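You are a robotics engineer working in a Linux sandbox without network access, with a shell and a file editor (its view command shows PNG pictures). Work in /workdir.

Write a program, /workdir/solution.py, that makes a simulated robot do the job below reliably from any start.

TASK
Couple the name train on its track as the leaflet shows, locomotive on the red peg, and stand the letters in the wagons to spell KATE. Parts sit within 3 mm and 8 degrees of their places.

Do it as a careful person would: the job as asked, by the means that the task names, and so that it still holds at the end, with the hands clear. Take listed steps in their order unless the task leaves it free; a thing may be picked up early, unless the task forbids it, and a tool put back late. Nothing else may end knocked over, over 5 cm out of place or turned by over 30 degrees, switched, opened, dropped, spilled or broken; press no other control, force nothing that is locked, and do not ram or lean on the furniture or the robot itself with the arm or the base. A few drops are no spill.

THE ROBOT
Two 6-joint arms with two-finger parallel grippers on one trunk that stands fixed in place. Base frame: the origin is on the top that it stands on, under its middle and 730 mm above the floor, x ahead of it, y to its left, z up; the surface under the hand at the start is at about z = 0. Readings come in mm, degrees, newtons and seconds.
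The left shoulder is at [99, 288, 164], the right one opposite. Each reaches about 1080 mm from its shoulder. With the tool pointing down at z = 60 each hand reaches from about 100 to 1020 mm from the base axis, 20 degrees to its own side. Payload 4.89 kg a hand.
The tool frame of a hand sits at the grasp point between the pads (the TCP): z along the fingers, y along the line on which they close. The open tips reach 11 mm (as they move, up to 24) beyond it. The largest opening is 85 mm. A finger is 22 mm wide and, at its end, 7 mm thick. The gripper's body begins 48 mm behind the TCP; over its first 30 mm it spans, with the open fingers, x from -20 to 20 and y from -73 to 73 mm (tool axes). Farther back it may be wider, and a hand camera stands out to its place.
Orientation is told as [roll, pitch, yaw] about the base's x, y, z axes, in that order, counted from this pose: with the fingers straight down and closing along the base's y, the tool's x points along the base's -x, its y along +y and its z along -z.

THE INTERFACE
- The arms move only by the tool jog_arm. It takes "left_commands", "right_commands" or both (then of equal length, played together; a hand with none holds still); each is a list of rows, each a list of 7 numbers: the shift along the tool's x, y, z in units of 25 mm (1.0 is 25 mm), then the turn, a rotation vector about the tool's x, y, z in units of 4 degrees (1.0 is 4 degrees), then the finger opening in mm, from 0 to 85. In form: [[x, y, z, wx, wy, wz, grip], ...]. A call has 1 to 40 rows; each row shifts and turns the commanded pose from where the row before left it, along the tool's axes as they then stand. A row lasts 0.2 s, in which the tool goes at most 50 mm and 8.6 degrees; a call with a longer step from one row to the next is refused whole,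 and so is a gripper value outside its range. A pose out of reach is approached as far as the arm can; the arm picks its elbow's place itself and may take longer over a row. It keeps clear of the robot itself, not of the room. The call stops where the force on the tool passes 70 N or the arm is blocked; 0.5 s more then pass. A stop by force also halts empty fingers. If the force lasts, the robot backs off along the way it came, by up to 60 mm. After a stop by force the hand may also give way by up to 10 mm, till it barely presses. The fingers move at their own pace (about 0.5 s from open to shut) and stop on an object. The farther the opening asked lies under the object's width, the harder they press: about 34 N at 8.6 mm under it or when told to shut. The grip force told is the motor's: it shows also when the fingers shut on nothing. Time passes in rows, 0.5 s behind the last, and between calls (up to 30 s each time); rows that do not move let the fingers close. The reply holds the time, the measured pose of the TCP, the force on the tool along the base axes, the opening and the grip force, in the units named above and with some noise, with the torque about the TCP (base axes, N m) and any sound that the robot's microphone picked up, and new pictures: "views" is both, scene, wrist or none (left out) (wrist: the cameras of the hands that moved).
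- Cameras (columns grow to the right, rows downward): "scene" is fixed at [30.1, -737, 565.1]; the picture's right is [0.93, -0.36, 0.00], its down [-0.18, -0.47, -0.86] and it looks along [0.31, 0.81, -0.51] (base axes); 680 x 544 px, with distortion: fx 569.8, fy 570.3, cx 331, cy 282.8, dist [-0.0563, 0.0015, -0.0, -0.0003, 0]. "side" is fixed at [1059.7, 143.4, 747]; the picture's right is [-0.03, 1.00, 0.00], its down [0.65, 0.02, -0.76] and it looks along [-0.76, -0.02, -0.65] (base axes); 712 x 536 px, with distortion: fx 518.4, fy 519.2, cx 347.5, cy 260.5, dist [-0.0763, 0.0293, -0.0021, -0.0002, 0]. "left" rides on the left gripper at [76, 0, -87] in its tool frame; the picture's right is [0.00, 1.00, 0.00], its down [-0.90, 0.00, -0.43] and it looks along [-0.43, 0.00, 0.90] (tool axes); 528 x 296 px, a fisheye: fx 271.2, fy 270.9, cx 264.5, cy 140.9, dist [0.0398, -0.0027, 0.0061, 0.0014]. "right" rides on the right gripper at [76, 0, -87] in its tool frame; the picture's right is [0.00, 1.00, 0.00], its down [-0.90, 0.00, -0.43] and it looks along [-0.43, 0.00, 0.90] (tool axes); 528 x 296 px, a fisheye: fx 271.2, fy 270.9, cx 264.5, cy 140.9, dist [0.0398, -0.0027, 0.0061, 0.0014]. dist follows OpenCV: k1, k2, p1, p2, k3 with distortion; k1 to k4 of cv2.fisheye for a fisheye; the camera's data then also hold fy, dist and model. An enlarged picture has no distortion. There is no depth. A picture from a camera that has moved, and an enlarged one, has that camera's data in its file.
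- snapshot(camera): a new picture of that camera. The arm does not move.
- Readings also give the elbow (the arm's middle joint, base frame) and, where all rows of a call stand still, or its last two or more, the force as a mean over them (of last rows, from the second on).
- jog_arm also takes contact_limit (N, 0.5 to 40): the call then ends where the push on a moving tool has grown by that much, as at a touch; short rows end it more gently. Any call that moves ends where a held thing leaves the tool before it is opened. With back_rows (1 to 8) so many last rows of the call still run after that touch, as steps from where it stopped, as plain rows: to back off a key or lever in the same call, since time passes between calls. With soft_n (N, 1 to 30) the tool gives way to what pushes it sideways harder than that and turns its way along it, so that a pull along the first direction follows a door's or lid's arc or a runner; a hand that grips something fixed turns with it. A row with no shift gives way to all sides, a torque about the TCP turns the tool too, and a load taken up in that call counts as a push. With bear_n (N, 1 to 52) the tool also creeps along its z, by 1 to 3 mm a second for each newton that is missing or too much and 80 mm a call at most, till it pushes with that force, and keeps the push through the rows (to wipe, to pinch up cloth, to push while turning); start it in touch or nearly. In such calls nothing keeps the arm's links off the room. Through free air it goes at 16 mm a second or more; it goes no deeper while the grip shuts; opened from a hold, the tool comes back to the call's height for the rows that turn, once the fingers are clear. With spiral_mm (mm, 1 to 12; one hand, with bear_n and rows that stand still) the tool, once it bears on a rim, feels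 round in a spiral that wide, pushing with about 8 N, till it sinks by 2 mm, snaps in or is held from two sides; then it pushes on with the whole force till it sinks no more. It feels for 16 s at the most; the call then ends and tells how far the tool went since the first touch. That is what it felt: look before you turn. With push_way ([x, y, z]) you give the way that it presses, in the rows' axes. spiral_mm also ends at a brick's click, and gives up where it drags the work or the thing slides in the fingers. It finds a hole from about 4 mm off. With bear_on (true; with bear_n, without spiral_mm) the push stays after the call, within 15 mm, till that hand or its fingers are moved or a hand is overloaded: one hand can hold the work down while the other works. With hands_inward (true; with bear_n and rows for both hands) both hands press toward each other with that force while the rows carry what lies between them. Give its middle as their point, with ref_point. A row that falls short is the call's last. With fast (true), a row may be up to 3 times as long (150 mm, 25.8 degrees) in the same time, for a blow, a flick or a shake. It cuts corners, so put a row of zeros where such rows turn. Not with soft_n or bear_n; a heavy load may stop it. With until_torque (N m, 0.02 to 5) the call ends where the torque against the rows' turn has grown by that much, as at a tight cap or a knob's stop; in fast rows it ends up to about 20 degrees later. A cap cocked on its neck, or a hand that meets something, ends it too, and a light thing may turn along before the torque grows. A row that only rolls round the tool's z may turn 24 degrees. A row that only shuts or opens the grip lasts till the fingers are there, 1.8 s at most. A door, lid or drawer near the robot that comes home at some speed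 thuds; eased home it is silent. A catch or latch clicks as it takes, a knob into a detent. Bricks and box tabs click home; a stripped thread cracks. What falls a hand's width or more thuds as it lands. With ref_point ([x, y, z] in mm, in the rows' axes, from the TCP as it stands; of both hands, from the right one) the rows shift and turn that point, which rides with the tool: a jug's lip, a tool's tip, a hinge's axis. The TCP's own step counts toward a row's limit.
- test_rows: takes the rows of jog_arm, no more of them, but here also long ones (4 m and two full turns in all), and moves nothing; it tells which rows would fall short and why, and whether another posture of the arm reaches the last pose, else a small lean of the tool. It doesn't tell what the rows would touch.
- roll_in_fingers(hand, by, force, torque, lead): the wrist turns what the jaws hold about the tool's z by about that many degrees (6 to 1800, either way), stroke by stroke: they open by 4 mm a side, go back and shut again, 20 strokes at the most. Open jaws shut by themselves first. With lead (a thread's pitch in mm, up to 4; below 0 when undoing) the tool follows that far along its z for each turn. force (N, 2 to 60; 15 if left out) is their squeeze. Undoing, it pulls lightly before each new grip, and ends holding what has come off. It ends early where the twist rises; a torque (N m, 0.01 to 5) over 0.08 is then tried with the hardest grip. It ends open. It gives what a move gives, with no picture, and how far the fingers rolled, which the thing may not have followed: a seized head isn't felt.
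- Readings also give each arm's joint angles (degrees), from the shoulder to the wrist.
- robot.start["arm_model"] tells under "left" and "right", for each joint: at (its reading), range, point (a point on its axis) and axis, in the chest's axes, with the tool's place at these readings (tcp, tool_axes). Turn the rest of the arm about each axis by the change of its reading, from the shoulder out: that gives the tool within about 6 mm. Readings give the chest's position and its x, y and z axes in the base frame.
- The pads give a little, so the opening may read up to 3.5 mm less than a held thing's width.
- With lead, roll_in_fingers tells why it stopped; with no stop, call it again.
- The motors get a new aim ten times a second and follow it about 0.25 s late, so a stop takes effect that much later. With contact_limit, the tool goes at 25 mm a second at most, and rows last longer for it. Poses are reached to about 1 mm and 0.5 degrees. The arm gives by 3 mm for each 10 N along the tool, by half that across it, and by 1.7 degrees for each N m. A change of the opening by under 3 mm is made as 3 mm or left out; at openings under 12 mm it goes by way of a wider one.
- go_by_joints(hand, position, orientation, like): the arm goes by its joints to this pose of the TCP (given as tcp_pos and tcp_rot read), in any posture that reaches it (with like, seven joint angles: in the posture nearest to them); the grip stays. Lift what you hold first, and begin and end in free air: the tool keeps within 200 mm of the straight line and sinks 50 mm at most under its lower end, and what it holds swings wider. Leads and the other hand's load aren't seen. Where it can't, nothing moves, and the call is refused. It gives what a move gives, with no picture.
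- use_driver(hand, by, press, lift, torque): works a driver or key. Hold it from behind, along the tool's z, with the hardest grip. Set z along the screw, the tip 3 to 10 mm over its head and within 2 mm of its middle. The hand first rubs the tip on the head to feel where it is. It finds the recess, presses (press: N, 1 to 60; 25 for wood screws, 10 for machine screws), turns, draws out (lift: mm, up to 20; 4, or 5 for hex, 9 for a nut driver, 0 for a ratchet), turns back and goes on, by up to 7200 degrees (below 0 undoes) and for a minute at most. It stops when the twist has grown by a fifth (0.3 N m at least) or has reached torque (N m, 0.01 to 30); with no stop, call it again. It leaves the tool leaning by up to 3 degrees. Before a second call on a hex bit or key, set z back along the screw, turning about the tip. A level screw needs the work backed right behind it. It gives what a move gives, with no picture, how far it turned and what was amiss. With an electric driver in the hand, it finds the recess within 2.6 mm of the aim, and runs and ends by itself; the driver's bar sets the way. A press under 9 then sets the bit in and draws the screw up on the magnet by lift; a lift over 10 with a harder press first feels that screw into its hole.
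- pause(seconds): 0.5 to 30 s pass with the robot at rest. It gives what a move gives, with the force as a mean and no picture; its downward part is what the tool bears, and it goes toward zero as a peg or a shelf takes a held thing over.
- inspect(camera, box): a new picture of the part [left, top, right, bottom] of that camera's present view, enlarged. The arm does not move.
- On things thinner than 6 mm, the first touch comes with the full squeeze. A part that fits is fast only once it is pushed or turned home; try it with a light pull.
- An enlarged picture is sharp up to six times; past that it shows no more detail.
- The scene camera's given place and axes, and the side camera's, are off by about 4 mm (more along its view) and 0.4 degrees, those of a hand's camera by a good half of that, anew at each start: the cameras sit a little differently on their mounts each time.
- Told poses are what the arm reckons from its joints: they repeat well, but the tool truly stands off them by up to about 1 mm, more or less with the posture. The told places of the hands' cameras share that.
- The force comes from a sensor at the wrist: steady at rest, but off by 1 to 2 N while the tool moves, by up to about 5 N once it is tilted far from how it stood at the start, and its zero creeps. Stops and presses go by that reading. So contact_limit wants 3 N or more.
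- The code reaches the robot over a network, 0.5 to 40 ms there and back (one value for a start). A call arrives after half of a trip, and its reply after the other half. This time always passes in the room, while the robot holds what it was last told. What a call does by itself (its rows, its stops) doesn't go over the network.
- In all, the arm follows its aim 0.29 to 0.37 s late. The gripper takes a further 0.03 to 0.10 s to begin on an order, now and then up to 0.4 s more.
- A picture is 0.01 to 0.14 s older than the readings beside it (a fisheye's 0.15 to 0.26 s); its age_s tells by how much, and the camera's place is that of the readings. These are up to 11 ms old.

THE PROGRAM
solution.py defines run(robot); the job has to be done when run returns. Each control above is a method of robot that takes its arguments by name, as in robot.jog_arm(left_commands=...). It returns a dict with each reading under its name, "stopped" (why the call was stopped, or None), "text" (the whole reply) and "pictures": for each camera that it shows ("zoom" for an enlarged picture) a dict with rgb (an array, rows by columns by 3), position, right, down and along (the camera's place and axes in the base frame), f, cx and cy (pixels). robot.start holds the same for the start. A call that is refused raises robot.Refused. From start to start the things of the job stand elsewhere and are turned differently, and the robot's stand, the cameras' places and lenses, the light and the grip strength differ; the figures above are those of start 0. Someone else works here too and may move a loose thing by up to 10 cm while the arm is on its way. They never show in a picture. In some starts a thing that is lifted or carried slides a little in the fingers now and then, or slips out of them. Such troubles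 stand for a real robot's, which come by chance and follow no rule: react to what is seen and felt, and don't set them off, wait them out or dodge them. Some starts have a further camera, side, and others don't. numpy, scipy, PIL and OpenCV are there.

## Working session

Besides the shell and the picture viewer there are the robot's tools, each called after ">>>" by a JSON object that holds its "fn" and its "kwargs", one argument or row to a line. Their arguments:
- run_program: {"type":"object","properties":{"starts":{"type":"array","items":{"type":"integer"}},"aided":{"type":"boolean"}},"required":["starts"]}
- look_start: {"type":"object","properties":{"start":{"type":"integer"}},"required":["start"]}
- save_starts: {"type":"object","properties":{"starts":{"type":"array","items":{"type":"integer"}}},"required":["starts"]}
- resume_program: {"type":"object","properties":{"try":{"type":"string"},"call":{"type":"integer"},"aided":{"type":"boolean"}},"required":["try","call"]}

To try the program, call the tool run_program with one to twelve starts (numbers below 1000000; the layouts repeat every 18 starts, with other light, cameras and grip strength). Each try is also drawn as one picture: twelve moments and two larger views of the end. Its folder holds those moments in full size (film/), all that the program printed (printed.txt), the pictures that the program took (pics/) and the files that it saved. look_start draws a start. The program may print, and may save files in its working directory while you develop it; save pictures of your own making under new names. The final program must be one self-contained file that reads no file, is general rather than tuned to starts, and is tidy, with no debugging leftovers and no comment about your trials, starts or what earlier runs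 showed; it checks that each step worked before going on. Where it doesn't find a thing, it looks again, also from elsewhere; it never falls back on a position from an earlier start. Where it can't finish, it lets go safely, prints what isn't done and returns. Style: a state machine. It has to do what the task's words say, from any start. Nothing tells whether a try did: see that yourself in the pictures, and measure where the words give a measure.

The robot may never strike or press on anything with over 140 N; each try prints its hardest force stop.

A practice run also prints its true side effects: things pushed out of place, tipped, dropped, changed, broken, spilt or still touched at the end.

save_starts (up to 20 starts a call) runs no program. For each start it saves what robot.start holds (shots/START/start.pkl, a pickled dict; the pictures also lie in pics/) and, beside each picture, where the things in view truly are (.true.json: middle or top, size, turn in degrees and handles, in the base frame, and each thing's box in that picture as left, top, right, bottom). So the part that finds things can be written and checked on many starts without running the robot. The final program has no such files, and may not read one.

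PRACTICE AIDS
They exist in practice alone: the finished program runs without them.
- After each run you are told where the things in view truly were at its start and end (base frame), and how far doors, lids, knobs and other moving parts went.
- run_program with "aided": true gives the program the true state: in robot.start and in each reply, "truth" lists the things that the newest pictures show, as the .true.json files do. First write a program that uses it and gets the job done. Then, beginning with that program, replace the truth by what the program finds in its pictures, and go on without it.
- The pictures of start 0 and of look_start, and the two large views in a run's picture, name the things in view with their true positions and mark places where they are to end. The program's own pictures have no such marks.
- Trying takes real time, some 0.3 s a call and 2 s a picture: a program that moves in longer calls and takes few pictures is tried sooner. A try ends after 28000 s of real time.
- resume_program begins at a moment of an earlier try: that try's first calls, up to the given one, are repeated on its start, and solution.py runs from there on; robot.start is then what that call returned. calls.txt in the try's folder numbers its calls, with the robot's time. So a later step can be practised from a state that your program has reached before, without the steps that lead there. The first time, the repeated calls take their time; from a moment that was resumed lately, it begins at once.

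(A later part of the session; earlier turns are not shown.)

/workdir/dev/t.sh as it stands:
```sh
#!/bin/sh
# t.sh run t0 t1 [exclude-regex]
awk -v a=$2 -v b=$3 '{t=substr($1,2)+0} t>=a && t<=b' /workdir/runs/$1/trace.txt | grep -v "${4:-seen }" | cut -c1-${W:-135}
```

>>> {"fn": "run_program", "kwargs": {
  "starts": [37,39,44,51,46,54]
}}

```text
start 37: the program ran to its end; ended at 775 s after 455 calls; force stops 0; side effects: none; picture: runs/012_start37/film.png
truly, at the start (base frame, mm): train track middle [395.0, -65.0, 17.0], turned -92.0 degrees; toy locomotive middle [436.0, 221.0, 41.0], turned -149.0 degrees; toy wagon middle [273.0, 258.0, 27.0], turned 41.0 degrees; toy wagon middle [466.0, 365.0, 27.0], turned 97.0 degrees; toy wagon middle [248.0, 63.0, 15.0], turned -49.0 degrees; toy wagon middle [251.0, 364.0, 27.0], turned 148.0 degrees; purple letter middle [450.0, -365.0, 30.0], turned -90.0 degrees; red letter middle [375.0, -365.0, 30.0], turned -90.0 degrees; green letter middle [375.0, -465.0, 30.0], turned -90.0 degrees; yellow letter middle [300.0, -465.0, 30.0], turned -90.0 degrees; name train leaflet middle [623.0, -98.0, 133.0], turned -90.0 degrees; pink letter middle [450.0, -465.0, 30.0], turned -90.0 degrees; letter board middle [370.0, -415.0, 6.0], turned -90.0 degrees; teal letter middle [300.0, -365.0, 30.0], turned -90.0 degrees; green lead plug middle [369.0, -602.0, 7.0], turned -90.0 degrees; wagon board middle [372.0, 271.0, 6.0], turned -95.0 degrees
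truly, at the end (base frame, mm): train track middle [395.0, -65.0, 17.0], turned -92.0 degrees; toy locomotive middle [398.0, 60.0, 40.0], turned -92.0 degrees; toy wagon middle [394.0, -74.0, 26.0], turned -92.0 degrees; toy wagon middle [393.0, -136.0, 26.0], turned -91.0 degrees; toy wagon middle [396.0, -12.0, 26.0], turned -91.0 degrees; toy wagon middle [391.0, -197.0, 26.0], turned -92.0 degrees; purple letter middle [391.0, -199.0, 58.0], turned -92.0 degrees; red letter middle [396.0, -13.0, 58.0], turned -91.0 degrees; green letter middle [345.0, -37.0, 13.0], turned 87.0 degrees; yellow letter middle [394.0, -75.0, 58.0], turned -92.0 degrees
[139] over step 0: the part is no longer where it was
[170] practice let go of locomotive at [399.5, 58.8, 97.2]
[175] recover step 0: the arm was stopped on its way
[484] practice let go of A at [381.9, -365.5, 146.0]
[488] recover step 6: the arm was stopped on its way
[568] practice let go of T at [393.4, -428.8, 146.6]
[571] recover step 7: the arm was stopped on its way
[606] practice let go of T at [391.0, -136.7, 145.5]
[612] recover step 7: the arm was stopped on its way
[649] over step 7: no hand finds a way to take the part
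[654] over step 7: no hand finds a way to take the part
[659] over step 7: no hand finds a way to take the part
[664] over step 7: no hand finds a way to take the part
[670] over step 7: no hand finds a way to take the part
[677] over step 7: no hand finds a way to take the part
[686] over step 7: no hand finds a way to take the part
[690] over step 7: no hand finds a way to take the part
[694] over step 7: no hand finds a way to take the part
[699] over step 7: no hand finds a way to take the part
Not done: letter T: no hand finds a way to take the part
end t=775 calls=451 views=120 real=2647 cpu=153 tries=[1, 3, 1, 1, 1, 1, 1, 2, 12, 1] placed=8 rss=198

start 39: the program ran to its end; ended at 1237 s after 673 calls; force stops 0; side effects: none; picture: runs/012_start39/film.png
truly, at the start (base frame, mm): train track middle [346.0, -15.0, 17.0], turned 82.0 degrees; toy locomotive middle [333.0, 526.0, 17.0], turned 169.0 degrees; toy wagon middle [258.0, 358.0, 27.0], turned -99.0 degrees; toy wagon middle [152.0, 87.0, 15.0], turned -26.0 degrees; toy wagon middle [171.0, 280.0, 20.0], turned -1.0 degrees; toy wagon middle [152.0, 171.0, 15.0], turned 90.0 degrees; purple letter middle [378.0, -308.0, 30.0], turned -84.0 degrees; red letter middle [304.0, -315.0, 30.0], turned -84.0 degrees; green letter middle [314.0, -415.0, 30.0], turned -84.0 degrees; yellow letter middle [239.0, -422.0, 30.0], turned -84.0 degrees; name train leaflet middle [567.0, -82.0, 133.0], turned -91.0 degrees; pink letter middle [388.0, -408.0, 30.0], turned -84.0 degrees; wagon board middle [327.0, 316.0, 6.0], turned -93.0 degrees; letter board middle [304.0, -366.0, 6.0], turned -84.0 degrees; teal letter middle [229.0, -323.0, 30.0], turned -84.0 degrees
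truly, at the end (base frame, mm): train track middle [346.0, -15.0, 17.0], turned 82.0 degrees; toy locomotive middle [329.0, -139.0, 40.0], turned 82.0 degrees; toy wagon middle [365.0, 117.0, 26.0], turned 82.0 degrees; toy wagon middle [356.0, 55.0, 26.0], turned 82.0 degrees; toy wagon middle [347.0, -6.0, 26.0], turned 82.0 degrees; toy wagon middle [339.0, -68.0, 26.0], turned 82.0 degrees; purple letter middle [378.0, -308.0, 30.0], turned -85.0 degrees; red letter middle [339.0, -67.0, 58.0], turned 82.0 degrees; green letter middle [313.0, -415.0, 30.0], turned -84.0 degrees; yellow letter middle [174.0, -52.0, 4.0], turned -59.0 degrees; teal letter middle [229.0, -323.0, 30.0], turned -84.0 degrees; name train leaflet middle [567.0, -82.0, 133.0], turned -91.0 degrees; wagon board middle [327.0, 316.0, 6.0], turned -93.0 degrees; letter board middle [303.0, -366.0, 6.0], turned -84.0 degrees; pink letter middle [388.0, -408.0, 30.0], turned -84.0 degrees
[156] set_down step 0: 
[243] practice let go of wagon at [339.7, -61.0, 146.2]
[249] recover step 1: the arm was stopped on its way
[281] recover step 1: the fingers did not close on the part as meant
[348] recover step 2: the fingers did not close on the part as meant
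[427] set_down step 3: 
[463] set_down step 3: 
[606] practice let go of K at [323.7, -276.1, 147.4]
[611] recover step 5: the arm was stopped on its way
[645] set_down step 5: the arm was stopped on its way
[686] set_down step 5: the arm was stopped on its way
[784] practice let go of A at [338.4, -43.3, 183.9]
[792] recover step 6: the arm was stopped on its way
[849] set_down step 6: the arm was stopped on its way
[868] over step 6: the part is no longer where it was
[868] search step 6: the part is no longer where it was
[1122] search step 6: the part was not found
[1155] recover step 6: the fingers did not close on the part as meant
[1178] recover step 6: the fingers did not close on the part as meant
[1202] recover step 6: the fingers did not close on the part as meant
[1214] over step 6: the part is no longer where it was
[1229] recover step 6: the fingers did not close on the part as meant
dev abort
end t=1237 calls=670 views=141 real=4093 cpu=194 tries=[1, 2, 3, 2, 3, 1, 4, 10] placed=6 rss=255

start 44: the program ran to its end; ended at 1030 s after 587 calls; force stops 0; side effects: none; picture: runs/012_start44/film.png
truly, at the start (base frame, mm): train track middle [399.0, 15.0, 17.0], turned -87.0 degrees; toy locomotive middle [266.0, 49.0, 29.0], turned -21.0 degrees; toy wagon middle [370.0, 272.0, 27.0], turned -29.0 degrees; toy wagon middle [223.0, 202.0, 15.0], turned -85.0 degrees; toy wagon middle [451.0, 402.0, 27.0], turned -164.0 degrees; toy wagon middle [403.0, 499.0, 15.0], turned -39.0 degrees; purple letter middle [450.0, -265.0, 30.0], turned -90.0 degrees; red letter middle [375.0, -265.0, 30.0], turned -90.0 degrees; green letter middle [375.0, -365.0, 30.0], turned -90.0 degrees; yellow letter middle [300.0, -365.0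, 30.0], turned -90.0 degrees; name train leaflet middle [621.0, 31.0, 133.0], turned -90.0 degrees; pink letter middle [450.0, -365.0, 30.0], turned -90.0 degrees; wagon board middle [368.0, 349.0, 6.0], turned -91.0 degrees; letter board middle [370.0, -315.0, 6.0], turned -90.0 degrees; teal letter middle [300.0, -265.0, 30.0], turned -90.0 degrees
truly, at the end (base frame, mm): train track middle [399.0, 15.0, 17.0], turned -87.0 degrees; toy locomotive middle [392.0, 140.0, 40.0], turned -87.0 degrees; toy wagon middle [396.0, 68.0, 26.0], turned -87.0 degrees; toy wagon middle [400.0, 7.0, 26.0], turned -86.0 degrees; toy wagon middle [404.0, -55.0, 26.0], turned -87.0 degrees; toy wagon middle [407.0, -117.0, 26.0], turned -86.0 degrees; purple letter middle [408.0, -118.0, 58.0], turned -86.0 degrees; red letter middle [396.0, 68.0, 58.0], turned -87.0 degrees; green letter middle [404.0, -55.0, 58.0], turned -87.0 degrees; yellow letter middle [400.0, 6.0, 58.0], turned -86.0 degrees
[155] over step 0: the part is no longer where it was
[159] over step 0: the part is no longer where it was
[291] practice let go of wagon at [491.3, 230.9, 145.2]
[294] recover step 3: the arm was stopped on its way
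[335] set_down step 3: the arm was stopped on its way
[340] recover step 3: the arm was stopped on its way
[376] set_down step 3: the arm was stopped on its way
[590] practice let go of T at [403.8, -56.4, 115.7]
[595] recover step 7: the arm was stopped on its way
[645] search step 7: the arm was stopped on its way
[874] search step 7: the part was not found
[909] over step 7: no hand finds a way to take the part
end t=1030 calls=585 views=153 real=3361 cpu=214 tries=[1, 3, 1, 1, 4, 1, 1, 1, 5, 1] placed=9 rss=209

start 51: the program ran to its end; ended at 1099 s after 641 calls; force stops 0; side effects: none; picture: runs/012_start51/film.png
truly, at the start (base frame, mm): train track middle [303.0, 11.0, 17.0], turned -89.0 degrees; toy locomotive middle [492.0, 300.0, 29.0], turned 94.0 degrees; toy wagon middle [176.0, 305.0, 20.0], turned 85.0 degrees; toy wagon middle [167.0, 89.0, 15.0], turned -19.0 degrees; toy wagon middle [423.0, 338.0, 27.0], turned -71.0 degrees; toy wagon middle [294.0, 402.0, 27.0], turned 83.0 degrees; purple letter middle [400.0, -265.0, 30.0], turned -90.0 degrees; red letter middle [325.0, -265.0, 30.0], turned -90.0 degrees; green letter middle [325.0, -365.0, 30.0], turned -90.0 degrees; yellow letter middle [250.0, -365.0, 30.0], turned -90.0 degrees; name train leaflet middle [560.0, 10.0, 133.0], turned -90.0 degrees; wagon board middle [320.0, 335.0, 6.0], turned -90.0 degrees; pink letter middle [400.0, -365.0, 30.0], turned -90.0 degrees; letter board middle [320.0, -315.0, 6.0], turned -90.0 degrees; teal letter middle [250.0, -265.0, 30.0], turned -90.0 degrees
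truly, at the end (base frame, mm): train track middle [303.0, 11.0, 17.0], turned -89.0 degrees; toy locomotive middle [301.0, 136.0, 40.0], turned -89.0 degrees; toy wagon middle [303.0, 2.0, 26.0], turned -88.0 degrees; toy wagon middle [302.0, 64.0, 26.0], turned -89.0 degrees; toy wagon middle [305.0, -60.0, 26.0], turned -89.0 degrees; toy wagon middle [306.0, -122.0, 26.0], turned -89.0 degrees; purple letter middle [182.0, -89.0, 4.0], turned -131.0 degrees; red letter middle [302.0, 64.0, 58.0], turned -89.0 degrees; green letter middle [305.0, -61.0, 58.0], turned -89.0 degrees; yellow letter middle [126.0, 30.0, 4.0], turned 20.0 degrees; teal letter middle [250.0, -265.0, 30.0], turned -90.0 degrees; letter board middle [320.0, -315.0, 6.0], turned -90.0 degrees; pink letter middle [400.0, -365.0, 30.0], turned -90.0 degrees; name train leaflet middle [560.0, 10.0, 133.0], turned -90.0 degrees; green lead plug middle [319.0, -502.0, 7.0], turned -90.0 degrees; green test lead middle [219.0, -540.0, 3.0]
[162] recover step 0: the arm was stopped on its way
[190] set_down step 0: the arm was stopped on its way
[235] set_down step 0: the arm was stopped on its way
[464] practice let go of wagon at [402.8, 132.6, 145.0]
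[470] recover step 4: the arm was stopped on its way
[609] practice let go of A at [296.5, -222.1, 148.5]
[614] recover step 6: the arm was stopped on its way
[679] recover step 6: the fingers did not close on the part as meant
[704] recover step 6: the fingers did not close on the part as meant
[732] recover step 6: the fingers did not close on the part as meant
[764] set_down step 6: the fingers did not close on the part as meant
[814] recover step 6: the fingers did not close on the part as meant
[839] recover step 6: the fingers did not close on the part as meant
[850] over step 6: the part is no longer where it was
[862] over step 6: the part is no longer where it was
[878] recover step 6: the fingers did not close on the part as meant
[891] over step 6: the part is no longer where it was
[911] recover step 6: the fingers did not close on the part as meant
[993] practice let go of E at [307.1, -122.9, 117.4]
[998] recover step 8: the arm was stopped on its way
[1054] recover step 8: the part has left the fingers
[1085] set_down step 8: the part has left the fingers
dev abort
end t=1099 calls=638 views=138 real=3506 cpu=171 tries=[1, 4, 1, 1, 1, 2, 1, 12, 1, 3] placed=7 rss=207

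start 46: the program ran to its end; ended at 1391 s after 786 calls; force stops 1, the hardest at 70 N; side effects: none; picture: runs/012_start46/film.png
truly, at the start (base frame, mm): train track middle [306.0, -90.0, 17.0], turned -85.0 degrees; toy locomotive middle [403.0, 44.0, 29.0], turned 75.0 degrees; toy wagon middle [177.0, 359.0, 20.0], turned 53.0 degrees; toy wagon middle [313.0, 343.0, 27.0], turned -92.0 degrees; toy wagon middle [188.0, 65.0, 15.0], turned -51.0 degrees; toy wagon middle [333.0, 184.0, 27.0], turned 30.0 degrees; purple letter middle [400.0, -365.0, 30.0], turned -90.0 degrees; red letter middle [325.0, -365.0, 30.0], turned -90.0 degrees; green letter middle [325.0, -465.0, 30.0], turned -90.0 degrees; yellow letter middle [250.0, -465.0, 30.0], turned -90.0 degrees; name train leaflet middle [566.0, -106.0, 133.0], turned -90.0 degrees; pink letter middle [400.0, -465.0, 30.0], turned -90.0 degrees; letter board middle [320.0, -415.0, 6.0], turned -90.0 degrees; teal letter middle [250.0, -365.0, 30.0], turned -90.0 degrees; green lead plug middle [319.0, -602.0, 7.0], turned -90.0 degrees; wagon board middle [320.0, 235.0, 6.0], turned -90.0 degrees
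truly, at the end (base frame, mm): train track middle [306.0, -90.0, 17.0], turned -85.0 degrees; toy locomotive middle [294.0, 33.0, 40.0], turned -84.0 degrees; toy wagon middle [318.0, -222.0, 26.0], turned -85.0 degrees; toy wagon middle [312.0, -161.0, 26.0], turned -85.0 degrees; toy wagon middle [301.0, -38.0, 26.0], turned -85.0 degrees; toy wagon middle [306.0, -99.0, 26.0], turned -84.0 degrees; purple letter middle [363.0, -378.0, 30.0], turned -94.0 degrees; red letter middle [302.0, -39.0, 58.0], turned -85.0 degrees; green letter middle [281.0, -473.0, 30.0], turned -94.0 degrees; yellow letter middle [206.0, -468.0, 30.0], turned -94.0 degrees; green lead plug middle [319.0, -602.0, 7.0], turned -90.0 degrees; green lead plug middle [319.0, -678.0, 7.0], turned -90.0 degrees; pink letter middle [356.0, -478.0, 30.0], turned -94.0 degrees; green test lead middle [219.0, -640.0, 3.0]; orange lead plug middle [318.0, -738.0, 7.0], turned -90.0 degrees; letter board middle [283.0, -423.0, 6.0], turned -94.0 degrees
[153] practice let go of locomotive at [346.7, 32.0, 147.6]
[158] recover step 0: the arm was stopped on its way
[193] set_down step 0: the arm was stopped on its way
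[402] set_down step 4: 
[429] over step 4: the part is no longer where it was
[456] recover step 4: the train is not where it was
[502] recover step 4: the train is not where it was
[534] set_down step 4: the train is not where it was
[575] practice let go of wagon at [268.1, -186.3, 147.7]
[580] recover step 4: the arm was stopped on its way
[602] find_track step 4: the arm was stopped on its way
[750] set_down step 4: the arm was stopped on its way
[790] set_down step 4: the arm was stopped on its way
[829] practice let go of wagon at [232.1, -24.7, 144.5]
[832] recover step 4: the arm was stopped on its way
[887] set_down step 4: the arm was stopped on its way
[933] set_down step 4: the arm was stopped on its way
[1027] practice let go of K at [337.1, -117.2, 144.9]
[1031] recover step 5: the arm was stopped on its way
[1078] set_down step 5: the arm was stopped on its way
[1164] recover step 6: the part has left the fingers
[1202] recover step 6: the part has left the fingers
[1246] recover step 6: the part has left the fingers
[1289] recover step 6: the part has left the fingers
[1336] recover step 6: the part has left the fingers
[1379] recover step 6: the part has left the fingers
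dev abort
end t=1391 calls=782 views=165 real=4501 cpu=258 tries=[1, 3, 1, 1, 1, 10, 3, 6] placed=6 rss=209

start 54: the program ran to its end; ended at 985 s after 580 calls; force stops 0; side effects: none; picture: runs/012_start54/film.png
truly, at the start (base frame, mm): train track middle [348.0, 42.0, 17.0], turned -86.0 degrees; toy locomotive middle [562.0, 325.0, 33.0], turned -141.0 degrees; toy wagon middle [231.0, 320.0, 21.0], turned -168.0 degrees; toy wagon middle [321.0, 424.0, 27.0], turned -177.0 degrees; toy wagon middle [350.0, 509.0, 20.0], turned -120.0 degrees; toy wagon middle [251.0, 23.0, 15.0], turned 83.0 degrees; purple letter middle [450.0, -265.0, 30.0], turned -90.0 degrees; red letter middle [375.0, -265.0, 30.0], turned -90.0 degrees; green letter middle [375.0, -365.0, 30.0], turned -90.0 degrees; yellow letter middle [300.0, -365.0, 30.0], turned -90.0 degrees; name train leaflet middle [611.0, 9.0, 133.0], turned -90.0 degrees; wagon board middle [380.0, 378.0, 6.0], turned -85.0 degrees; pink letter middle [450.0, -365.0, 30.0], turned -90.0 degrees; letter board middle [370.0, -315.0, 6.0], turned -90.0 degrees; teal letter middle [300.0, -265.0, 30.0], turned -90.0 degrees; green gear wheel middle [560.0, 520.0, -172.0], turned -90.0 degrees
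truly, at the end (base frame, mm): train track middle [348.0, 42.0, 17.0], turned -86.0 degrees; toy locomotive middle [340.0, 167.0, 40.0], turned -87.0 degrees; toy wagon middle [349.0, 34.0, 26.0], turned -86.0 degrees; toy wagon middle [353.0, -27.0, 26.0], turned -86.0 degrees; toy wagon middle [357.0, -90.0, 26.0], turned -86.0 degrees; toy wagon middle [344.0, 95.0, 26.0], turned -86.0 degrees; purple letter middle [357.0, -91.0, 58.0], turned -86.0 degrees; red letter middle [344.0, 94.0, 58.0], turned -86.0 degrees; green letter middle [353.0, -28.0, 58.0], turned -86.0 degrees; yellow letter middle [349.0, 33.0, 58.0], turned -86.0 degrees
[202] practice let go of wagon at [253.6, 25.3, 145.4]
[205] recover step 1: the arm was stopped on its way
[244] set_down step 1: the arm was stopped on its way
[278] set_down step 1: the arm was stopped on its way
[430] practice let go of wagon at [340.9, 403.7, 145.9]
[434] recover step 3: the arm was stopped on its way
[462] set_down step 3: the arm was stopped on its way
[597] practice let go of K at [344.2, 96.0, 147.1]
[602] recover step 5: the arm was stopped on its way
[654] set_down step 5: the arm was stopped on its way
[690] practice let go of K at [322.6, 93.8, 253.8]
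[697] recover step 5: the arm was stopped on its way
[738] over step 5: no hand finds a way to take the part
[764] set_down step 5: no hand finds a way to take the part
end t=985 calls=576 views=137 real=3241 cpu=142 tries=[1, 1, 4, 1, 3, 1, 6, 1, 1, 1] placed=9 rss=207
```

```bash
cd /workdir; W=190 dev/t.sh 012_start46 1125 1250 'seen \|view ' | head -70
```

```text
[1128]   feel right to [326.7 -38.2 105.3] off [ 0.2 -0.3  0.2] F [0.2, -0.8, 0.1]
[1128]     fit K s0.73 sh0.98 d [ 0.27 -0.63 -1.49  0.37  0.13 -0.17]
[1128]     fit K s0.71 sh0.98 d [ 0.37  0.63  2.24  0.5   0.06 -0.18]
[1128]     fit K s0.18 sh0.98 d [ 0.33  0.03  1.45 -0.23  0.23 -0.18]
[1128]     find K s0.74 sh0.98 d [ 0.07  0.52  0.02  0.54 -0.04 -0.05]
[1128]     fit track s0.75 sh0.11 d [-0.02 -1.03  0.44 -0.    0.06  0.32]
[1128]     fit wagon s0.64 sh0.85 d [ 1.04 -0.23 -0.01 -0.11  0.12 -0.06]
[1132]   feel right to [326.7 -38.2  90.9] off [ 1. -0.  2.] F [-0.3, -1.0, 7.2]
[1132]     fit K s0.78 sh0.87 d [ 0.15 -1.   -1.49  0.12  0.24 -0.35]
[1132]     fit K s0.71 sh0.87 d [ 0.36  0.83  2.25  0.43  0.04 -0.38]
[1132]     fit K s0.26 sh0.77 d [ 0.6   1.6   3.46 -0.11  0.03 -0.22]
[1132]     find K s0.78 sh0.88 d [-0.12 -0.36 -0.02 -0.16  0.11 -0.37]
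[1132]     fit track s0.53 sh0.15 d [-0.02 -0.11  0.85  0.02  0.05  0.32]
[1132]     fit wagon s0.64 sh0.79 d [ 0.86  0.27 -0.21 -0.07 -0.02 -0.16]
[1132]   home? True K [-0.16 -1.11  0.14 -0.45  0.09 -0.29]
[1132] LET_GO step 5 call 638 
[1134]   grip 44 -> 43.5 F [0.1, -0.6, -0.3]
[1137]   feel right to [363.2 -34.7 127.9] off [-0.8 -0.1 -1.8] F [-0.1, -0.5, -0.6]
[1137]     fit track s0.53 sh0.17 d [-0.02 -0.52  0.14  0.02  0.06  0.23]
[1137]     fit wagon s0.69 sh0.79 d [ 0.62  0.15 -0.08 -0.04  0.14  0.37]
[1137]     fit K s0.78 sh0.89 d [-0.1   0.1   0.31  0.14  0.32 -1.09]
[1137]     fit K s0.02 sh0.89 d [ 0.39 -0.55  0.09 -0.13 -0.32  0.17]
[1137]   home? True K [-0.1   0.1   0.31  0.14  0.32 -1.09]
[1137] ACCEPT step 5 call 641 
[1137] CHOOSE step 5 call 641 
[1137] EXAMINE step 6 call 641 A [ 257.2 -466.4   28.8] yaw 90.5 tilt 1.2 up [ 0.02 -0.01  1.  ]
[1144]   travel right [ 369. -375.  139.] tilt 52 True
[1145]   grip 85 -> 85.0 F [-0.6, 0.0, 1.2]
[1145]     find T s0.70 sh1.00 d [-1.47  2.46  1.17  0.33  0.68 -0.03]
[1145]     find L s0.53 sh0.97 d [ 0.64 -4.39  0.56 -2.7  -0.2   3.72]
[1145]     find A s0.64 sh1.00 d [-2.47  3.77  1.23  0.54  0.73  0.18]
[1145] MAKE_PLAN step 6 call 645 A [ 254.1 -468.2   30.7] yaw -89.4 tilt 0.1 up [-0.  0.  1.]
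[1145]   unreachable right [ 254. -475.   52.] right hand would fall short: row 18 (row 18: the arm would meet the robot's body; short by 21.0 mm and 0.0 deg
[1145]   unreachable right [ 254. -475.   52.] right hand would fall short: row 18 (row 18: the arm would meet the robot's body; short by 21.0 mm and 0.0 deg
[1145]   unreachable right [ 312. -113.   78.] right hand would fall short: row 23, 25, 26, 27, 28, 29, 30, 31, 32, 33, 34 (row 23: the arm would meet the ro
[1145]   unreachable right [ 312. -113.   78.] right hand would fall short: row 23, 25, 26, 27, 28, 29, 30, 31, 32, 33, 34 (row 23: the arm would meet the ro
[1145]   unreachable right [ 313. -117.   75.] right hand would fall short: row 27, 28, 29, 30, 31, 32, 33, 34, 35, 36, 37, 38, 39, 40 (row 27: the arm would
[1145]   unreachable right [ 313. -119.   71.] right hand would fall short: row 28, 29, 30, 31, 32, 33, 34, 35, 36, 37, 38, 39, 40 (row 28: the arm would mee
[1145]   unreachable right [ 313. -117.   75.] right hand would fall short: row 27, 28, 29, 30, 31, 32, 33, 34, 35, 36, 37, 38, 39, 40 (row 27: the arm would
[1145]   unreachable right [ 313. -119.   71.] right hand would fall short: row 29, 30, 31, 32, 33, 34, 35, 36, 37, 38, 39, 40 (row 29: the arm would meet th
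[1145] PICK step 6 call 661 right w24 o46 cost 5.0 z [ 0.   -0.71 -0.71] x [ 0.   -0.71  0.71] stop None
[1155]   travel right [ 315. -468.   85.] tilt 45 True
[1155]     find A s0.59 sh1.00 d [-1.44 -0.7  -1.17 -0.28  0.11 -0.39]
[1155]     fit A s0.58 sh1.00 d [-1.4   0.5   1.48 -0.17  0.02 -0.35]
[1157]   feel right to [ 301.3 -466.7   72.6] off [ 0.8  0.8 -0. ] F [0.8, -0.8, -0.4]
[1161]   feel right to [ 276.5 -466.7   47.9] off [-0.1  0.1 -0.3] F [0.3, -0.8, 0.2]
[1162]   grip 0 -> 20.5 F [1.3, -0.5, 5.8]
[1164]   STOPPED stopped in row 5 (right hand): the held thing left the tool; the commanded pose is now the measured one
[1164]   feel right to [ 276.6 -466.8   61.9] off [-0.3  0.5 -3.3] F [1.0, -0.7, -1.2]
[1164] RECOVER step 6 call 668 the part has left the fingers
[1167]   grip 10 -> 9.9 F [0.9, -0.5, -1.0]
[1171]   feel right to [ 311.7 -466.4   93.8] off [-0.4  0.  -0.4] F [-0.1, -0.6, -0.7]
[1171] LOOK_ROUND step 6 call 672 
[1174]   travel right [ 453. -469.  319.] tilt 38 True
[1175]   grip 85 -> 85.0 F [-0.1, -0.5, -0.5]
[1175]     find N s0.30 sh1.00 d [-3.58  2.89  0.26  0.97  0.51  0.58]
[1175]     find E s0.64 sh1.00 d [-4.41 -0.79  0.51  1.86  1.43 -0.05]
[1175]     find T s0.65 sh1.00 d [-1.79 -0.63  0.46 -0.26 -0.17  0.24]
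[1175]     find L s0.60 sh1.00 d [-1.35 -0.07  0.42  0.22  0.24 -1.3 ]
[1175] CHOOSE step 6 call 676 
[1175] EXAMINE step 6 call 676 A [ 247.4 -466.5   27.8] yaw 86.5 tilt 6.8 up [ 0.01 -0.12  0.99]
[1187]   travel right [ 387. -429.  138.] tilt 52 True
[1187]     find T s0.69 sh1.00 d [ 0.85 -0.33 -0.15  0.06  0.08 -0.07]
[1187]     find A s0.55 sh1.00 d [-2.09  1.78 -1.06 -0.77  0.39  1.94]
[1187] MAKE_PLAN step 6 call 679 A [ 244.8 -468.5   25.9] yaw -91.4 tilt 7.4 up [-0.    0.13  0.99]
[1187] PICK step 6 call 683 right w24 o35 cost 6.0 z [ 0.   -0.71 -0.71] x [ 0.   -0.71  0.71] stop None
[1193]   travel right [ 298. -470.   88.] tilt 38 True
[1193]     find A s0.59 sh1.00 d [-2.43  6.18  1.96  2.05  0.32  1.55]
[1193]     fit A s0.08 sh1.00 d [ 0.28  0.25 -0.12  0.23 -0.18  0.14]
[1195]   feel right to [ 289.1 -466.4   76.1] off [0.6 0.  0.2] F [0.4, -0.5, 0.3]
```

```bash
cd /workdir; grep -n "STOPPED" runs/012_start46/trace.txt | grep -v "as much as was asked\|practice" | cut -c1-220; W=150 dev/t.sh 012_start46 365 545 'seen \|view \|find [KATELN]' | head -100
```

```text
615:[573]   STOPPED stopped in row 1 (right hand): the force on the tool passed its limit at 70 N (the readings are from after the stop); the commanded pose is now the me
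1151:[1164]   STOPPED stopped in row 5 (right hand): the held thing left the tool; the commanded pose is now the measured one
1186:[1202]   STOPPED stopped in row 7 (right hand): the held thing left the tool; the commanded pose is now the measured one
1218:[1246]   STOPPED stopped in row 6 (right hand): the held thing left the tool; the commanded pose is now the measured one
1250:[1289]   STOPPED stopped in row 7 (right hand): the held thing left the tool; the commanded pose is now the measured one
1253:[1290]   STOPPED stopped in row 3 (right hand): the held thing left the tool; the commanded pose is now the measured one
1312:[1379]   STOPPED stopped in row 7 (right hand): the held thing left the tool; the commanded pose is now the measured one
1315:[1380]   STOPPED stopped in row 3 (right hand): the held thing left the tool; the commanded pose is now the measured one
[368]   feel left to [ 317.5 -164.5   53.4] off [0.2 0.2 2.6] F [-1.6, 0.9, 5.9]
[368]     fit wagon s0.66 sh0.67 d [-0.06 -0.19 -0.72  0.55 -0.53 -0.1 ]
[368]     fit wagon s0.64 sh0.67 d [ 0.27 -0.15  2.25  0.65 -0.63 -0.1 ]
[368]     fit wagon s0.55 sh0.68 d [ 0.57 -0.18  5.14  0.62 -0.63 -0.1 ]
[368]     find wagon s0.66 sh0.67 d [ 0.27  0.16 -0.35  0.57 -0.12  0.03]
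[368]     fit track s0.73 sh0.18 d [ 0.01 -0.15  0.29  0.   -0.02 -0.02]
[368]     fit wagon s0.59 sh0.48 d [-0.55  0.13  0.03  0.06 -0.    0.17]
[368]   home? True wagon [ 0.08  0.15  0.4   0.25  0.22 -0.08]
[368] LET_GO step 3 call 208 
[370]   grip 36 -> 35.8 F [-0.3, -0.2, 1.0]
[373]   feel left to [ 318.  -164.8  106. ] off [-0.2 -0.3 -1.8] F [-0.5, 0.2, 0.3]
[373]     fit track s0.66 sh0.29 d [-0.31 -0.1   0.28  0.   -0.02 -0.  ]
[373]     fit wagon s0.64 sh0.51 d [-0.18  0.15  0.02  0.    0.01  0.09]
[373]     fit wagon s0.62 sh0.95 d [ 0.06  0.19  0.24  0.2  -0.15 -0.04]
[373]   home? True wagon [ 0.06  0.19  0.24  0.2  -0.15 -0.04]
[373] ACCEPT step 3 call 211 
[373] CHOOSE step 3 call 211 
[373] EXAMINE step 4 call 211 wagon [179.  358.9  15.7] yaw 53.4 tilt 20.6 up [ 0.   -0.35  0.94]
[378]   travel left [212. 224. 125.] tilt 52 True
[380]   grip 85 -> 85.0 F [3.1, 0.6, 4.3]
[380]     find wagon s0.72 sh1.00 d [ 0.64 -3.74  2.27 -0.43 -0.06 -0.4 ]
[380] MAKE_PLAN step 4 call 215 wagon [181.5 357.8  19.1] yaw 53.0 tilt 21.0 up [ 0.01 -0.36  0.93]
[386]   travel left [125. 150. 650.] tilt 0 True
[386] PICK step 4 call 219 right w46 o68 cost 5.3 z [ 0.    0.75 -0.66] x [-0.    0.66  0.75] stop [181. -29.  -0.]
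[392]   travel right [212. 336.  99.] tilt 28 True
[392]     find wagon s0.73 sh1.00 d [-0.58 -3.15  1.13  0.24 -0.08  0.69]
[392]     fit wagon s0.20 sh1.00 d [-0.6  -0.92  0.8  -0.07  0.01  0.28]
[394]   feel right to [206.3 339.8  83.6] off [-0.5  0.8  0.5] F [1.0, -0.8, -0.9]
[398]   feel right to [193.  349.6  52.8] off [ 0.7  0.2 -0.4] F [0.6, -1.3, -0.6]
[400]   grip 0 -> 46.1 F [0.9, -1.4, -0.9]
[402]   feel right to [193.  349.6  66.8] off [ 0.6 -0.1 -0.6] F [0.6, -0.7, -1.6]
[402] SET_DOWN step 4 call 226 
[407]   travel right [198. -42.  77.] tilt 49 True
[407]     fit wagon s0.62 sh0.75 d [ 0.75  0.92 -0.28  0.21  0.96  0.58]
[407]     fit wagon s0.42 sh0.76 d [ 0.41  1.55 -0.05  0.03  0.57  0.68]
[407]     fit wagon s0.26 sh0.79 d [ 0.1   1.72 -0.06 -0.48  0.17  0.36]
[407]     find wagon s0.65 sh0.76 d [0.79 0.92 0.21 0.42 1.02 0.61]
[409]   feel right to [197.7 -44.3  57.6] off [ 0.4 -0.4  0. ] F [1.2, -1.1, -1.9]
[413]   STOPPED stopped in row 16 (right hand): the force on the tool changed by as much as was asked; the commanded pose now lies on the row's line, 
[413]   feel right to [197.7 -44.3  37.6] off [ 0.2 -0.1  3.9] F [1.0, -1.0, -0.9]
[414]   grip 56 -> 56.0 F [0.7, -1.0, -1.5]
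[417]   feel right to [227.4 -67.8  74.5] off [-0.8 -0.4 -0. ] F [0.6, -0.9, -2.2]
[417] CHOOSE step 4 call 233 
[417] EXAMINE step 4 call 233 wagon [180.2 -30.1  15.9] yaw 52.8 tilt 0.1 up [-0.  0.  1.]
[420]   travel right [ 256. -155.  122.] tilt 52 True
[421]   grip 85 -> 85.0 F [1.2, -1.2, -2.5]
[421]     find wagon s0.72 sh1.00 d [ 1.37 -0.29  0.76 -0.1  -0.51  0.09]
[421] MAKE_PLAN step 4 call 237 wagon [181.2 -29.3  16.7] yaw 52.9 tilt 0.4 up [ 0.01 -0.    1.  ]
[421] PICK step 4 call 239 right w26 o48 cost 0.0 z [ 0.  0. -1.] x [-1.  0.  0.] stop None
[429]   travel right [181. -29. 100.] tilt 0 True
[429]     find wagon s0.73 sh1.00 d [-6.83 -2.32 -3.43 -0.11  0.61  0.04]
[429]   OVER the part is no longer where it was
[429] CHOOSE step 4 call 242 
[429] EXAMINE step 4 call 242 wagon [181.2 -29.3  16.7] yaw 52.9 tilt 0.4 up [ 0.01 -0.    1.  ]
[432]   travel right [197. -83. 188.] tilt 20 True
[434]   grip 85 -> 85.0 F [0.6, 0.0, -1.4]
[434]     find wagon s0.72 sh1.00 d [-6.27 -6.8  -4.97 -0.43  0.34 -0.08]
[434] MAKE_PLAN step 4 call 246 wagon [182.7 -37.7  10.9] yaw 52.8 tilt 0.6 up [ 0.   -0.01  1.  ]
[434] PICK step 4 call 248 right w26 o37 cost 1.0 z [ 0.  0. -1.] x [-1.  0.  0.] stop None
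[439]   travel right [182. -37.  95.] tilt 1 True
[439]     find wagon s0.67 sh1.00 d [-1.03  4.24  2.24  0.62  0.43  0.2 ]
[439]     fit wagon s0.15 sh1.00 d [ 0.51  0.7  -0.72  0.09  0.    0.14]
[442]   feel right to [179.7 -35.   76.9] off [-0.4 -0.5  0.4] F [0.2, 0.3, 0.6]
[446]   feel right to [179.6 -35.1  41.9] off [ 0.   0.  -0.9] F [-0.1, 0.0, 0.2]
[447]   grip 0 -> 25.9 F [-0.6, 0.7, 1.8]
[449]   feel right to [179.7 -35.   55. ] off [0.1 0.  0. ] F [-0.5, 0.4, -0.6]
[449] PUT_IN_PLACE step 4 call 255 
[456]   travel right [ 323. -231.   95.] tilt 0 True
[456]     fit wagon s0.67 sh0.73 d [ 0.02  1.07  0.31 -0.14 -0.15 -0.05]
[456]     fit wagon s0.62 sh0.73 d [ 0.3   1.08  3.44 -0.17 -0.21 -0.04]
[456]     fit wagon s0.13 sh0.77 d [ 0.2   0.63  1.92 -0.36  0.25 -0.17]
[456]     find wagon s0.67 sh0.73 d [-0.07  1.15  0.45 -0.02 -0.17  0.02]
[456]     fit track s0.17 sh0.16 d [-0.01 -1.   -0.24 -0.    0.02 -0.08]
[456]     fit wagon s0.21 sh0.49 d [ 0.09  1.03 -0.02 -0.05  0.02  0.53]
[456] RECOVER step 4 call 258 the train is not where it was
[461]   feel right to [ 324.1 -231.6  125.2] off [-0.1  0.1 -0.4] F [0.2, 0.4, -0.5]
[461] LOOK_ROUND step 4 call 261 
[467]   travel right [ 125. -150.  650.] tilt 0 True
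[471]   travel left [ 283. -159.  354.] tilt 6 True
[471] INSPECT step 4 call 266 
[480]   travel left [294.  51. 144.] tilt 8 True
[480]     fit track s0.80 sh0.22 d [-0.15  0.14  0.07  0.03  0.    0.04]
[483]   travel left [261.  59. 190.] tilt 19 True
[483]     fit track s0.84 sh0.26 d [ 0.09  0.23 -0.04  0.05  0.01  0.02]
[483]     fit locomotive s0.59 sh0.97 d [ 0.52 -0.13 -0.05 -0.49  0.57  0.05]
[483]     fit locomotive s0.21 sh0.95 d [ 0.05  0.24  0.1   0.61 -0.41  0.12]
[483]   home? True locomotive [ 0.52 -0.13 -0.05 -0.49  0.57  0.05]
[485]   travel left [268. -13. 176.] tilt 19 True
[485]     fit track s0.83 sh0.22 d [-0.   -0.03 -0.12  0.05  0.    0.07]
[485]     fit locomotive s0.55 sh0.62 d [ 0.72  0.01 -0.01 -0.29 -0.02 -0.04]
[485]     fit wagon s0.67 sh0.91 d [ 0.24 -0.32 -0.07 -0.18 -0.   -0.11]
[485]     fit wagon s0.63 sh0.90 d [-0.01 -0.02 -0.04  0.02 -0.02 -0.06]
[485]   home? True wagon [ 0.24 -0.32 -0.07 -0.18 -0.   -0.11]
[488]   travel left [273. -74. 176.] tilt 19 True
[488]     fit track s0.85 sh0.26 d [-0.    0.09 -0.05  0.07  0.01  0.05]
[488]     fit wagon s0.62 sh0.71 d [-0.15 -0.31 -0.02 -0.1   0.01 -0.04]
[488]     fit wagon s0.63 sh0.93 d [ 0.12  0.09  0.13 -0.19 -0.14 -0.1 ]
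[488]     fit wagon s0.60 sh0.92 d [-0.05 -0.02 -0.04  0.01  0.07 -0.01]
[488]   home? True wagon [ 0.12  0.09  0.13 -0.19 -0.14 -0.1 ]
[491]   travel left [ 279. -135.  177.] tilt 19 True
```

```bash
cd /workdir; W=170 dev/t.sh 012_start46 60 120 'seen \|view \|find [KATELNwl]' | tail -24;  W=150 dev/t.sh 012_start46 495 612 'seen \|view \|find [KATELN]\|fit wagon' | head -70
```

```text
[60]   travel left [125. 150. 650.] tilt 0 True
[63]   travel right [ 384. -211.  363.] tilt 2 True
[69]   travel right [ 163. -241.  363.] tilt 2 True
[78]   travel right [ 214. -359.  363.] tilt 2 True
[88]   travel right [ 414. -368.  363.] tilt 2 True
[88] CALIBRATE step None call 41 
[97]   travel right [387.  14. 108.] tilt 40 True
[97]     find track s0.85 sh0.35 d [-0.22 -4.32 -3.34  0.44 -0.1   0.04]
[101]   travel right [295.  54. 147.] tilt 8 True
[101]     find track s0.91 sh0.39 d [ 2.48 -5.44 -0.89  0.11 -0.1   0.02]
[105]   travel right [291.  49. 147.] tilt 8 True
[105]     find track s0.89 sh0.37 d [ 1.19 -1.55 -1.01  0.28 -0.25 -0.17]
[109]   travel right [296.  40. 147.] tilt 8 True
[109]     find track s0.52 sh0.38 d [-21.68  -1.02  -1.44   0.32  -0.09  -0.07]
[109]   mount right 4 [ 2.84 -5.94 -5.3   0.41  0.08 -0.27] [ 9.3 -6.7 -1. ] track [312.1 -92.1  16.9] yaw -84.3 tilt 0.1
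[114]   travel right [ 125. -150.  650.] tilt 0 True
[119]   travel left [306.  50. 147.] tilt 7 True
[119]     find track s0.89 sh0.36 d [-0.46 -8.14 -2.63  0.04 -0.32 -0.28]
[496]   travel left [125. 150. 650.] tilt 0 True
[502]   travel right [ 322. -232.   94.] tilt 0 True
[502]     find wagon s0.68 sh0.72 d [ 0.01  0.1   0.15  0.18 -0.12  0.24]
[502]     fit track s0.13 sh0.16 d [-0.   -1.09 -0.14 -0.    0.01 -0.07]
[502] RECOVER step 4 call 286 the train is not where it was
[507]   feel right to [ 322.4 -231.9  124.1] off [1.1 1.  0.7] F [0.0, 0.5, -0.6]
[507] LOOK_ROUND step 4 call 289 
[513]   travel right [ 125. -150.  650.] tilt 0 True
[517]   travel left [ 324. -148.  354.] tilt 6 True
[517] INSPECT step 4 call 294 
[523]   travel left [299.  53. 143.] tilt 8 True
[523]     fit track s0.89 sh0.26 d [-0.09  0.11  0.18  0.01 -0.01  0.09]
[526]   travel left [333.  64. 190.] tilt 19 True
[526]     fit track s0.83 sh0.26 d [ 0.21  0.2   0.01  0.02 -0.01  0.02]
[526]     fit locomotive s0.60 sh0.98 d [ 0.54  0.01 -0.15  0.46  0.31 -0.16]
[526]     fit locomotive s0.24 sh0.95 d [-0.19 -0.13 -0.09 -0.75  0.16  0.14]
[526]   home? True locomotive [ 0.54  0.01 -0.15  0.46  0.31 -0.16]
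[529]   travel left [340.  -8. 176.] tilt 19 True
[529]     fit track s0.80 sh0.22 d [ 0.    0.04 -0.02  0.01 -0.    0.01]
[529]     fit locomotive s0.55 sh0.62 d [ 0.69 -0.   -0.02  0.25 -0.03 -0.08]
[529]   home? True wagon [ 0.37 -0.28  0.16  0.18 -0.28  0.18]
[532]   travel left [345. -69. 176.] tilt 19 True
[532]     fit track s0.82 sh0.26 d [-0.   -0.23 -0.09 -0.01  0.01 -0.  ]
[532]   home? True wagon [ 0.28  0.14 -0.07  0.19 -0.33  0.32]
[534]   travel left [ 351. -130.  177.] tilt 19 True
[534]     fit track s0.85 sh0.32 d [ 1.16 -0.14 -0.21 -0.01  0.01  0.03]
[534]   home? True wagon [ 0.37  0.13  0.04  0.21 -0.48  0.21]
[534] CHOOSE step 4 call 309 
[534] RESUME step 4 call 309 
[534] SET_DOWN step 4 call 309 the train is not where it was
[539]   travel left [125. 150. 650.] tilt 0 True
[544]   travel right [ 182. -150.   80.] tilt 0 True
[544]     find wagon s0.68 sh0.73 d [-0.1   0.1   0.19  0.19  0.11  0.16]
[546]   feel right to [ 181.5 -150.    60.3] off [0.4 0.2 0.2] F [-0.2, 0.3, 0.5]
[551]   STOPPED stopped in row 19 (right hand): the force on the tool changed by as much as was asked; the commanded pose now lies on the row's line, 
[551]   feel right to [ 181.5 -150.    40.3] off [0.6 0.5 0.9] F [-0.4, 0.3, 0.8]
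[552]   grip 36 -> 36.5 F [-0.3, 0.3, 0.1]
[555]   feel right to [ 182.4 -149.7   91.2] off [-0.1 -0.2 -0.8] F [0.1, -0.2, -0.2]
[555] CHOOSE step 4 call 318 
[555] EXAMINE step 4 call 318 wagon [ 180.6 -149.3   12.9] yaw 50.3 tilt 0.3 up [0.   0.01 1.  ]
[559]   travel right [ 125. -154.  184.] tilt 20 True
[560]   grip 85 -> 85.0 F [-0.3, 1.1, -0.5]
[560]     find wagon s0.74 sh1.00 d [ 2.02  2.79 -2.05 -0.13  0.29  0.09]
[560] MAKE_PLAN step 4 call 322 wagon [ 179.7 -145.9   10.8] yaw 50.4 tilt 0.3 up [-0.  0.  1.]
[560] PICK step 4 call 324 right w26 o48 cost 0.0 z [ 0.  0. -1.] x [-1.  0.  0.] stop None
[566]   travel right [ 181. -145.   95.] tilt 0 True
[566]     find wagon s0.72 sh1.00 d [-2.62 -3.21  2.27 -0.27  0.17 -0.11]
[568]   feel right to [ 181.3 -148.8   76.9] off [-0.3  0.2  0.1] F [0.2, 0.3, 0.5]
[572]   feel right to [ 181.2 -149.    41.9] off [-0.   0.1  0.5] F [0.0, 0.1, 0.6]
[573]   STOPPED stopped in row 1 (right hand): the force on the tool passed its limit at 70 N (the readings are from after the stop); the commanded po
[573]   grip 0 -> 25.9 F [0.0, -0.1, 1.2]
[575]   feel right to [ 181.2 -149.    55.9] off [-0.1  0.3  0.8] F [-0.3, 0.3, -0.4]
[575] PUT_IN_PLACE step 4 call 331 
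[580]   STOPPED practice: let go
[580] RECOVER step 4 call 333 the arm was stopped on its way
[582] LOOK_ROUND step 4 call 335 
[585]   travel right [ 209. -158.  357.] tilt 6 True
[587]   grip 85 -> 85.0 F [-0.3, 0.4, 0.3]
[587] INSPECT step 4 call 339 
[596]   travel right [302.  47. 147.] tilt 8 True
[596]     fit track s0.23 sh0.19 d [-1.61  0.8  -0.17 -0.01 -0.    0.3 ]
[600]   travel right [300.  51. 147.] tilt 8 True
[600]     fit track s0.13 sh0.20 d [-1.77 -0.7   0.15 -0.    0.01  0.07]
[602]   travel right [300.  51. 147.] tilt 8 True
[602]     fit track s0.16 sh0.20 d [-1.37 -0.75  0.11  0.    0.    0.04]
[602] FIND_TRACK step 4 call 348 the arm was stopped on its way
[605]   travel right [299. -39. 348.] tilt 12 True
[611]   travel right [389.  11. 348.] tilt 12 True
```

```bash
cd /workdir; dev/t.sh 012_start46 95 110 'xx' | grep "view"; grep -h "mount" runs/01[0-2]_start*/trace.txt | cut -c1-90; echo; grep -h -A12 "CALIBRATE" runs/01[0-2]_start*/trace.txt | grep -c "find track"; for f in runs/0{09,10,11,12}_start*/trace.txt; do awk '/CALIBRATE/{c=1} /CHOOSE/{c=0} c && /find track/' $f | sed 's/.*track s\([0-9.]*\) .*/\1/' | sort | head -1; done | sort | tr '\n' ' '
```

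```text
[97]   view 12
[101]   view 13
[105]   view 14
[109]   view 15
[95]   mount right 4 [ 1.98 -0.92 -2.29  0.   -0.07 -0.05] [-1.4 -1.6 -0. ] track [356.4  
[120]   mount left 4 [ 0.82  0.77  1.49 -0.15  0.04  0.01] [-1.6 -2.2 -0.1] track [356.2  
[94]   mount right 4 [-1.44  2.76 -1.09 -0.02 -0.13  0.12] [ 0.3  2.1 -0.7] track [359.3  
[118]   mount left 4 [-1.79 -0.03 -2.49 -0.05  0.11  0.11] [0.3 0.5 0. ] track [358.1  32.
[96]   mount right 4 [ 0.54  1.34  0.78 -0.06  0.03 -0.01] [-2.9 -0.3  0. ] track [337.3 -
[120]   mount left 4 [-2.45  0.6   3.41 -0.18 -0.07  0.04] [-3.   0.8 -0.1] track [337.1 -
[97]   mount right 4 [-0.82  2.38 -2.02 -0.02  0.02  0.02] [-0.8 -3.1 -0.3] track [354.8  
[122]   mount left 4 [ 1.04  0.77 -0.2  -0.13  0.15  0.07] [-0.7 -3.   0. ] track [354.6  
[92]   mount right 4 [-0.01 -0.44 -4.16 -0.06  0.24  0.09] [ 0.8 -0.2 -0.4] track [315.3 -
[117]   mount left 4 [ 0.2   0.43 -1.34  0.07  0.04  0.02] [ 0.7 -0.3  0. ] track [315.5 -
[99]   mount right 4 [-0.98 -0.06  0.38 -0.16 -0.26 -0.02] [-1.6 -3.3  0.3] track [393.4  
[124]   mount left 4 [ 0.95  3.9   3.95  0.18 -0.01 -0.02] [-2.3 -2.6 -0. ] track [393.5  
[98]   mount right 4 [-2.48 -0.61  3.65 -0.02  0.01 -0.03] [ 0.3 -0.5 -0.2] track [348.8  
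[122]   mount left 4 [ 1.44  0.28 -3.06  0.01 -0.02 -0.05] [ 0.4 -0.3  0.1] track [348.6  
[95]   mount right 4 [-3.22  2.38 -0.35 -0.17 -0.12 -0.02] [ 3.9 -3.6  0.1] track [398.8 -
[119]   mount left 3 [ 2.1  -1.86 -2.88  0.27 -0.08 -0.11] [ 3.1 -3.3  0.2] track [398.9 -
[95]   mount right 4 [-0.88 -0.18 -1.69 -0.04 -0.   -0.11] [ 0.7  1.1 -0.1] track [346.6 -
[119]   mount left 4 [-0.03  1.08  1.09  0.05 -0.21 -0.13] [ 1.1  0.8 -0. ] track [346.8 -
[91]   mount right 4 [ 0.4  -0.03 -4.1   0.01 -0.03 -0.15] [0.6 0.3 0.3] track [ 337.6 -13
[115]   mount left 4 [ 0.41 -0.78 -4.17  0.19 -0.17 -0.12] [1.1 1.  0.2] track [ 337.9 -13
[96]   mount right 4 [ 0.53  1.61 -0.7  -0.12  0.22  0.08] [-0.6 -1.6  0.5] track [398.3  
[120]   mount left 4 [ 1.83  1.24 -0.98 -0.06 -0.06 -0.09] [-0.5 -1.5  0.1] track [397.1  
[96]   mount right 4 [-0.04  0.47 -0.62 -0.12 -0.07 -0.02] [-2.1  0.  -0. ] track [301.5  
[120]   mount left 4 [ 0.19  1.11  4.15 -0.01  0.04  0.02] [-1.9 -0.2 -0.2] track [302.3  
[112]   mount right 4 [-2.1   1.39  0.24 -0.14 -0.19  0.06] [ 5.1 -4.   1. ] track [398.4 
[136]   mount left 4 [ 2.33 -2.27 -3.04  0.25 -0.06 -0.08] [ 3.  -2.6  0.2] track [398.9 -
[108]   mount right 4 [-0.38  0.34 -1.78  0.06 -0.11 -0.03] [ 0.7  0.2 -0.2] track [347.1 
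[133]   mount left 4 [-0.39  1.    1.17  0.05 -0.16 -0.09] [ 1.1 -0.  -0.1] track [346.9 -
[118]   mount right 3 [ 0.53  1.83 -0.86 -0.12  0.2   0.11] [-0.7 -1.8  0.2] track [398.  
[142]   mount left 4 [ 1.88  1.28 -0.95  0.01 -0.11 -0.12] [-0.7 -1.9  0.1] track [397.1  
[109]   mount right 4 [ 2.84 -5.94 -5.3   0.41  0.08 -0.27] [ 9.3 -6.7 -1. ] track [312.1 
[133]   mount left 4 [-1.48 -0.13 -4.39  0.11  0.14  0.13] [ 5.  -1.8  0.3] track [310.7 -
[669]   mount right 3 [-0.68  2.67  3.02 -0.14 -0.09  0.06] [ 5.5 -1.9  1.8] track [311.9 
[692]   mount left 4 [-0.35 -0.19  0.38  0.06  0.03  0.03] [ 5.2 -0.7  0.3] track [310.8 -
[113]   mount right 4 [-0.5   0.43 -0.42 -0.11  0.01  0.04] [-2.  -0.2  0.1] track [301.6 
[137]   mount left 4 [ 0.38  0.8   4.13 -0.03  0.01  0.  ] [-1.9 -0.7 -0.2] track [302.5  
[107]   mount right 4 [ 0.7   1.5  -1.96 -0.1   0.09 -0.01] [-2.1  2.4 -0.4] track [347.4 
[131]   mount left 4 [-1.98 -0.75  1.65  0.04 -0.11 -0.02] [-1.6  2.6 -0. ] track [346.6  

75
0.31 0.37 0.39 0.40 0.41 0.43 0.47 0.59 0.60 0.61 0.61 0.62 0.62 0.62 0.63 0.79 0.79 0.80 0.80 0.80 0.81 0.82 0.82 0.82 0.83 0.84 0.84 0.85 0.85 0.85 
```

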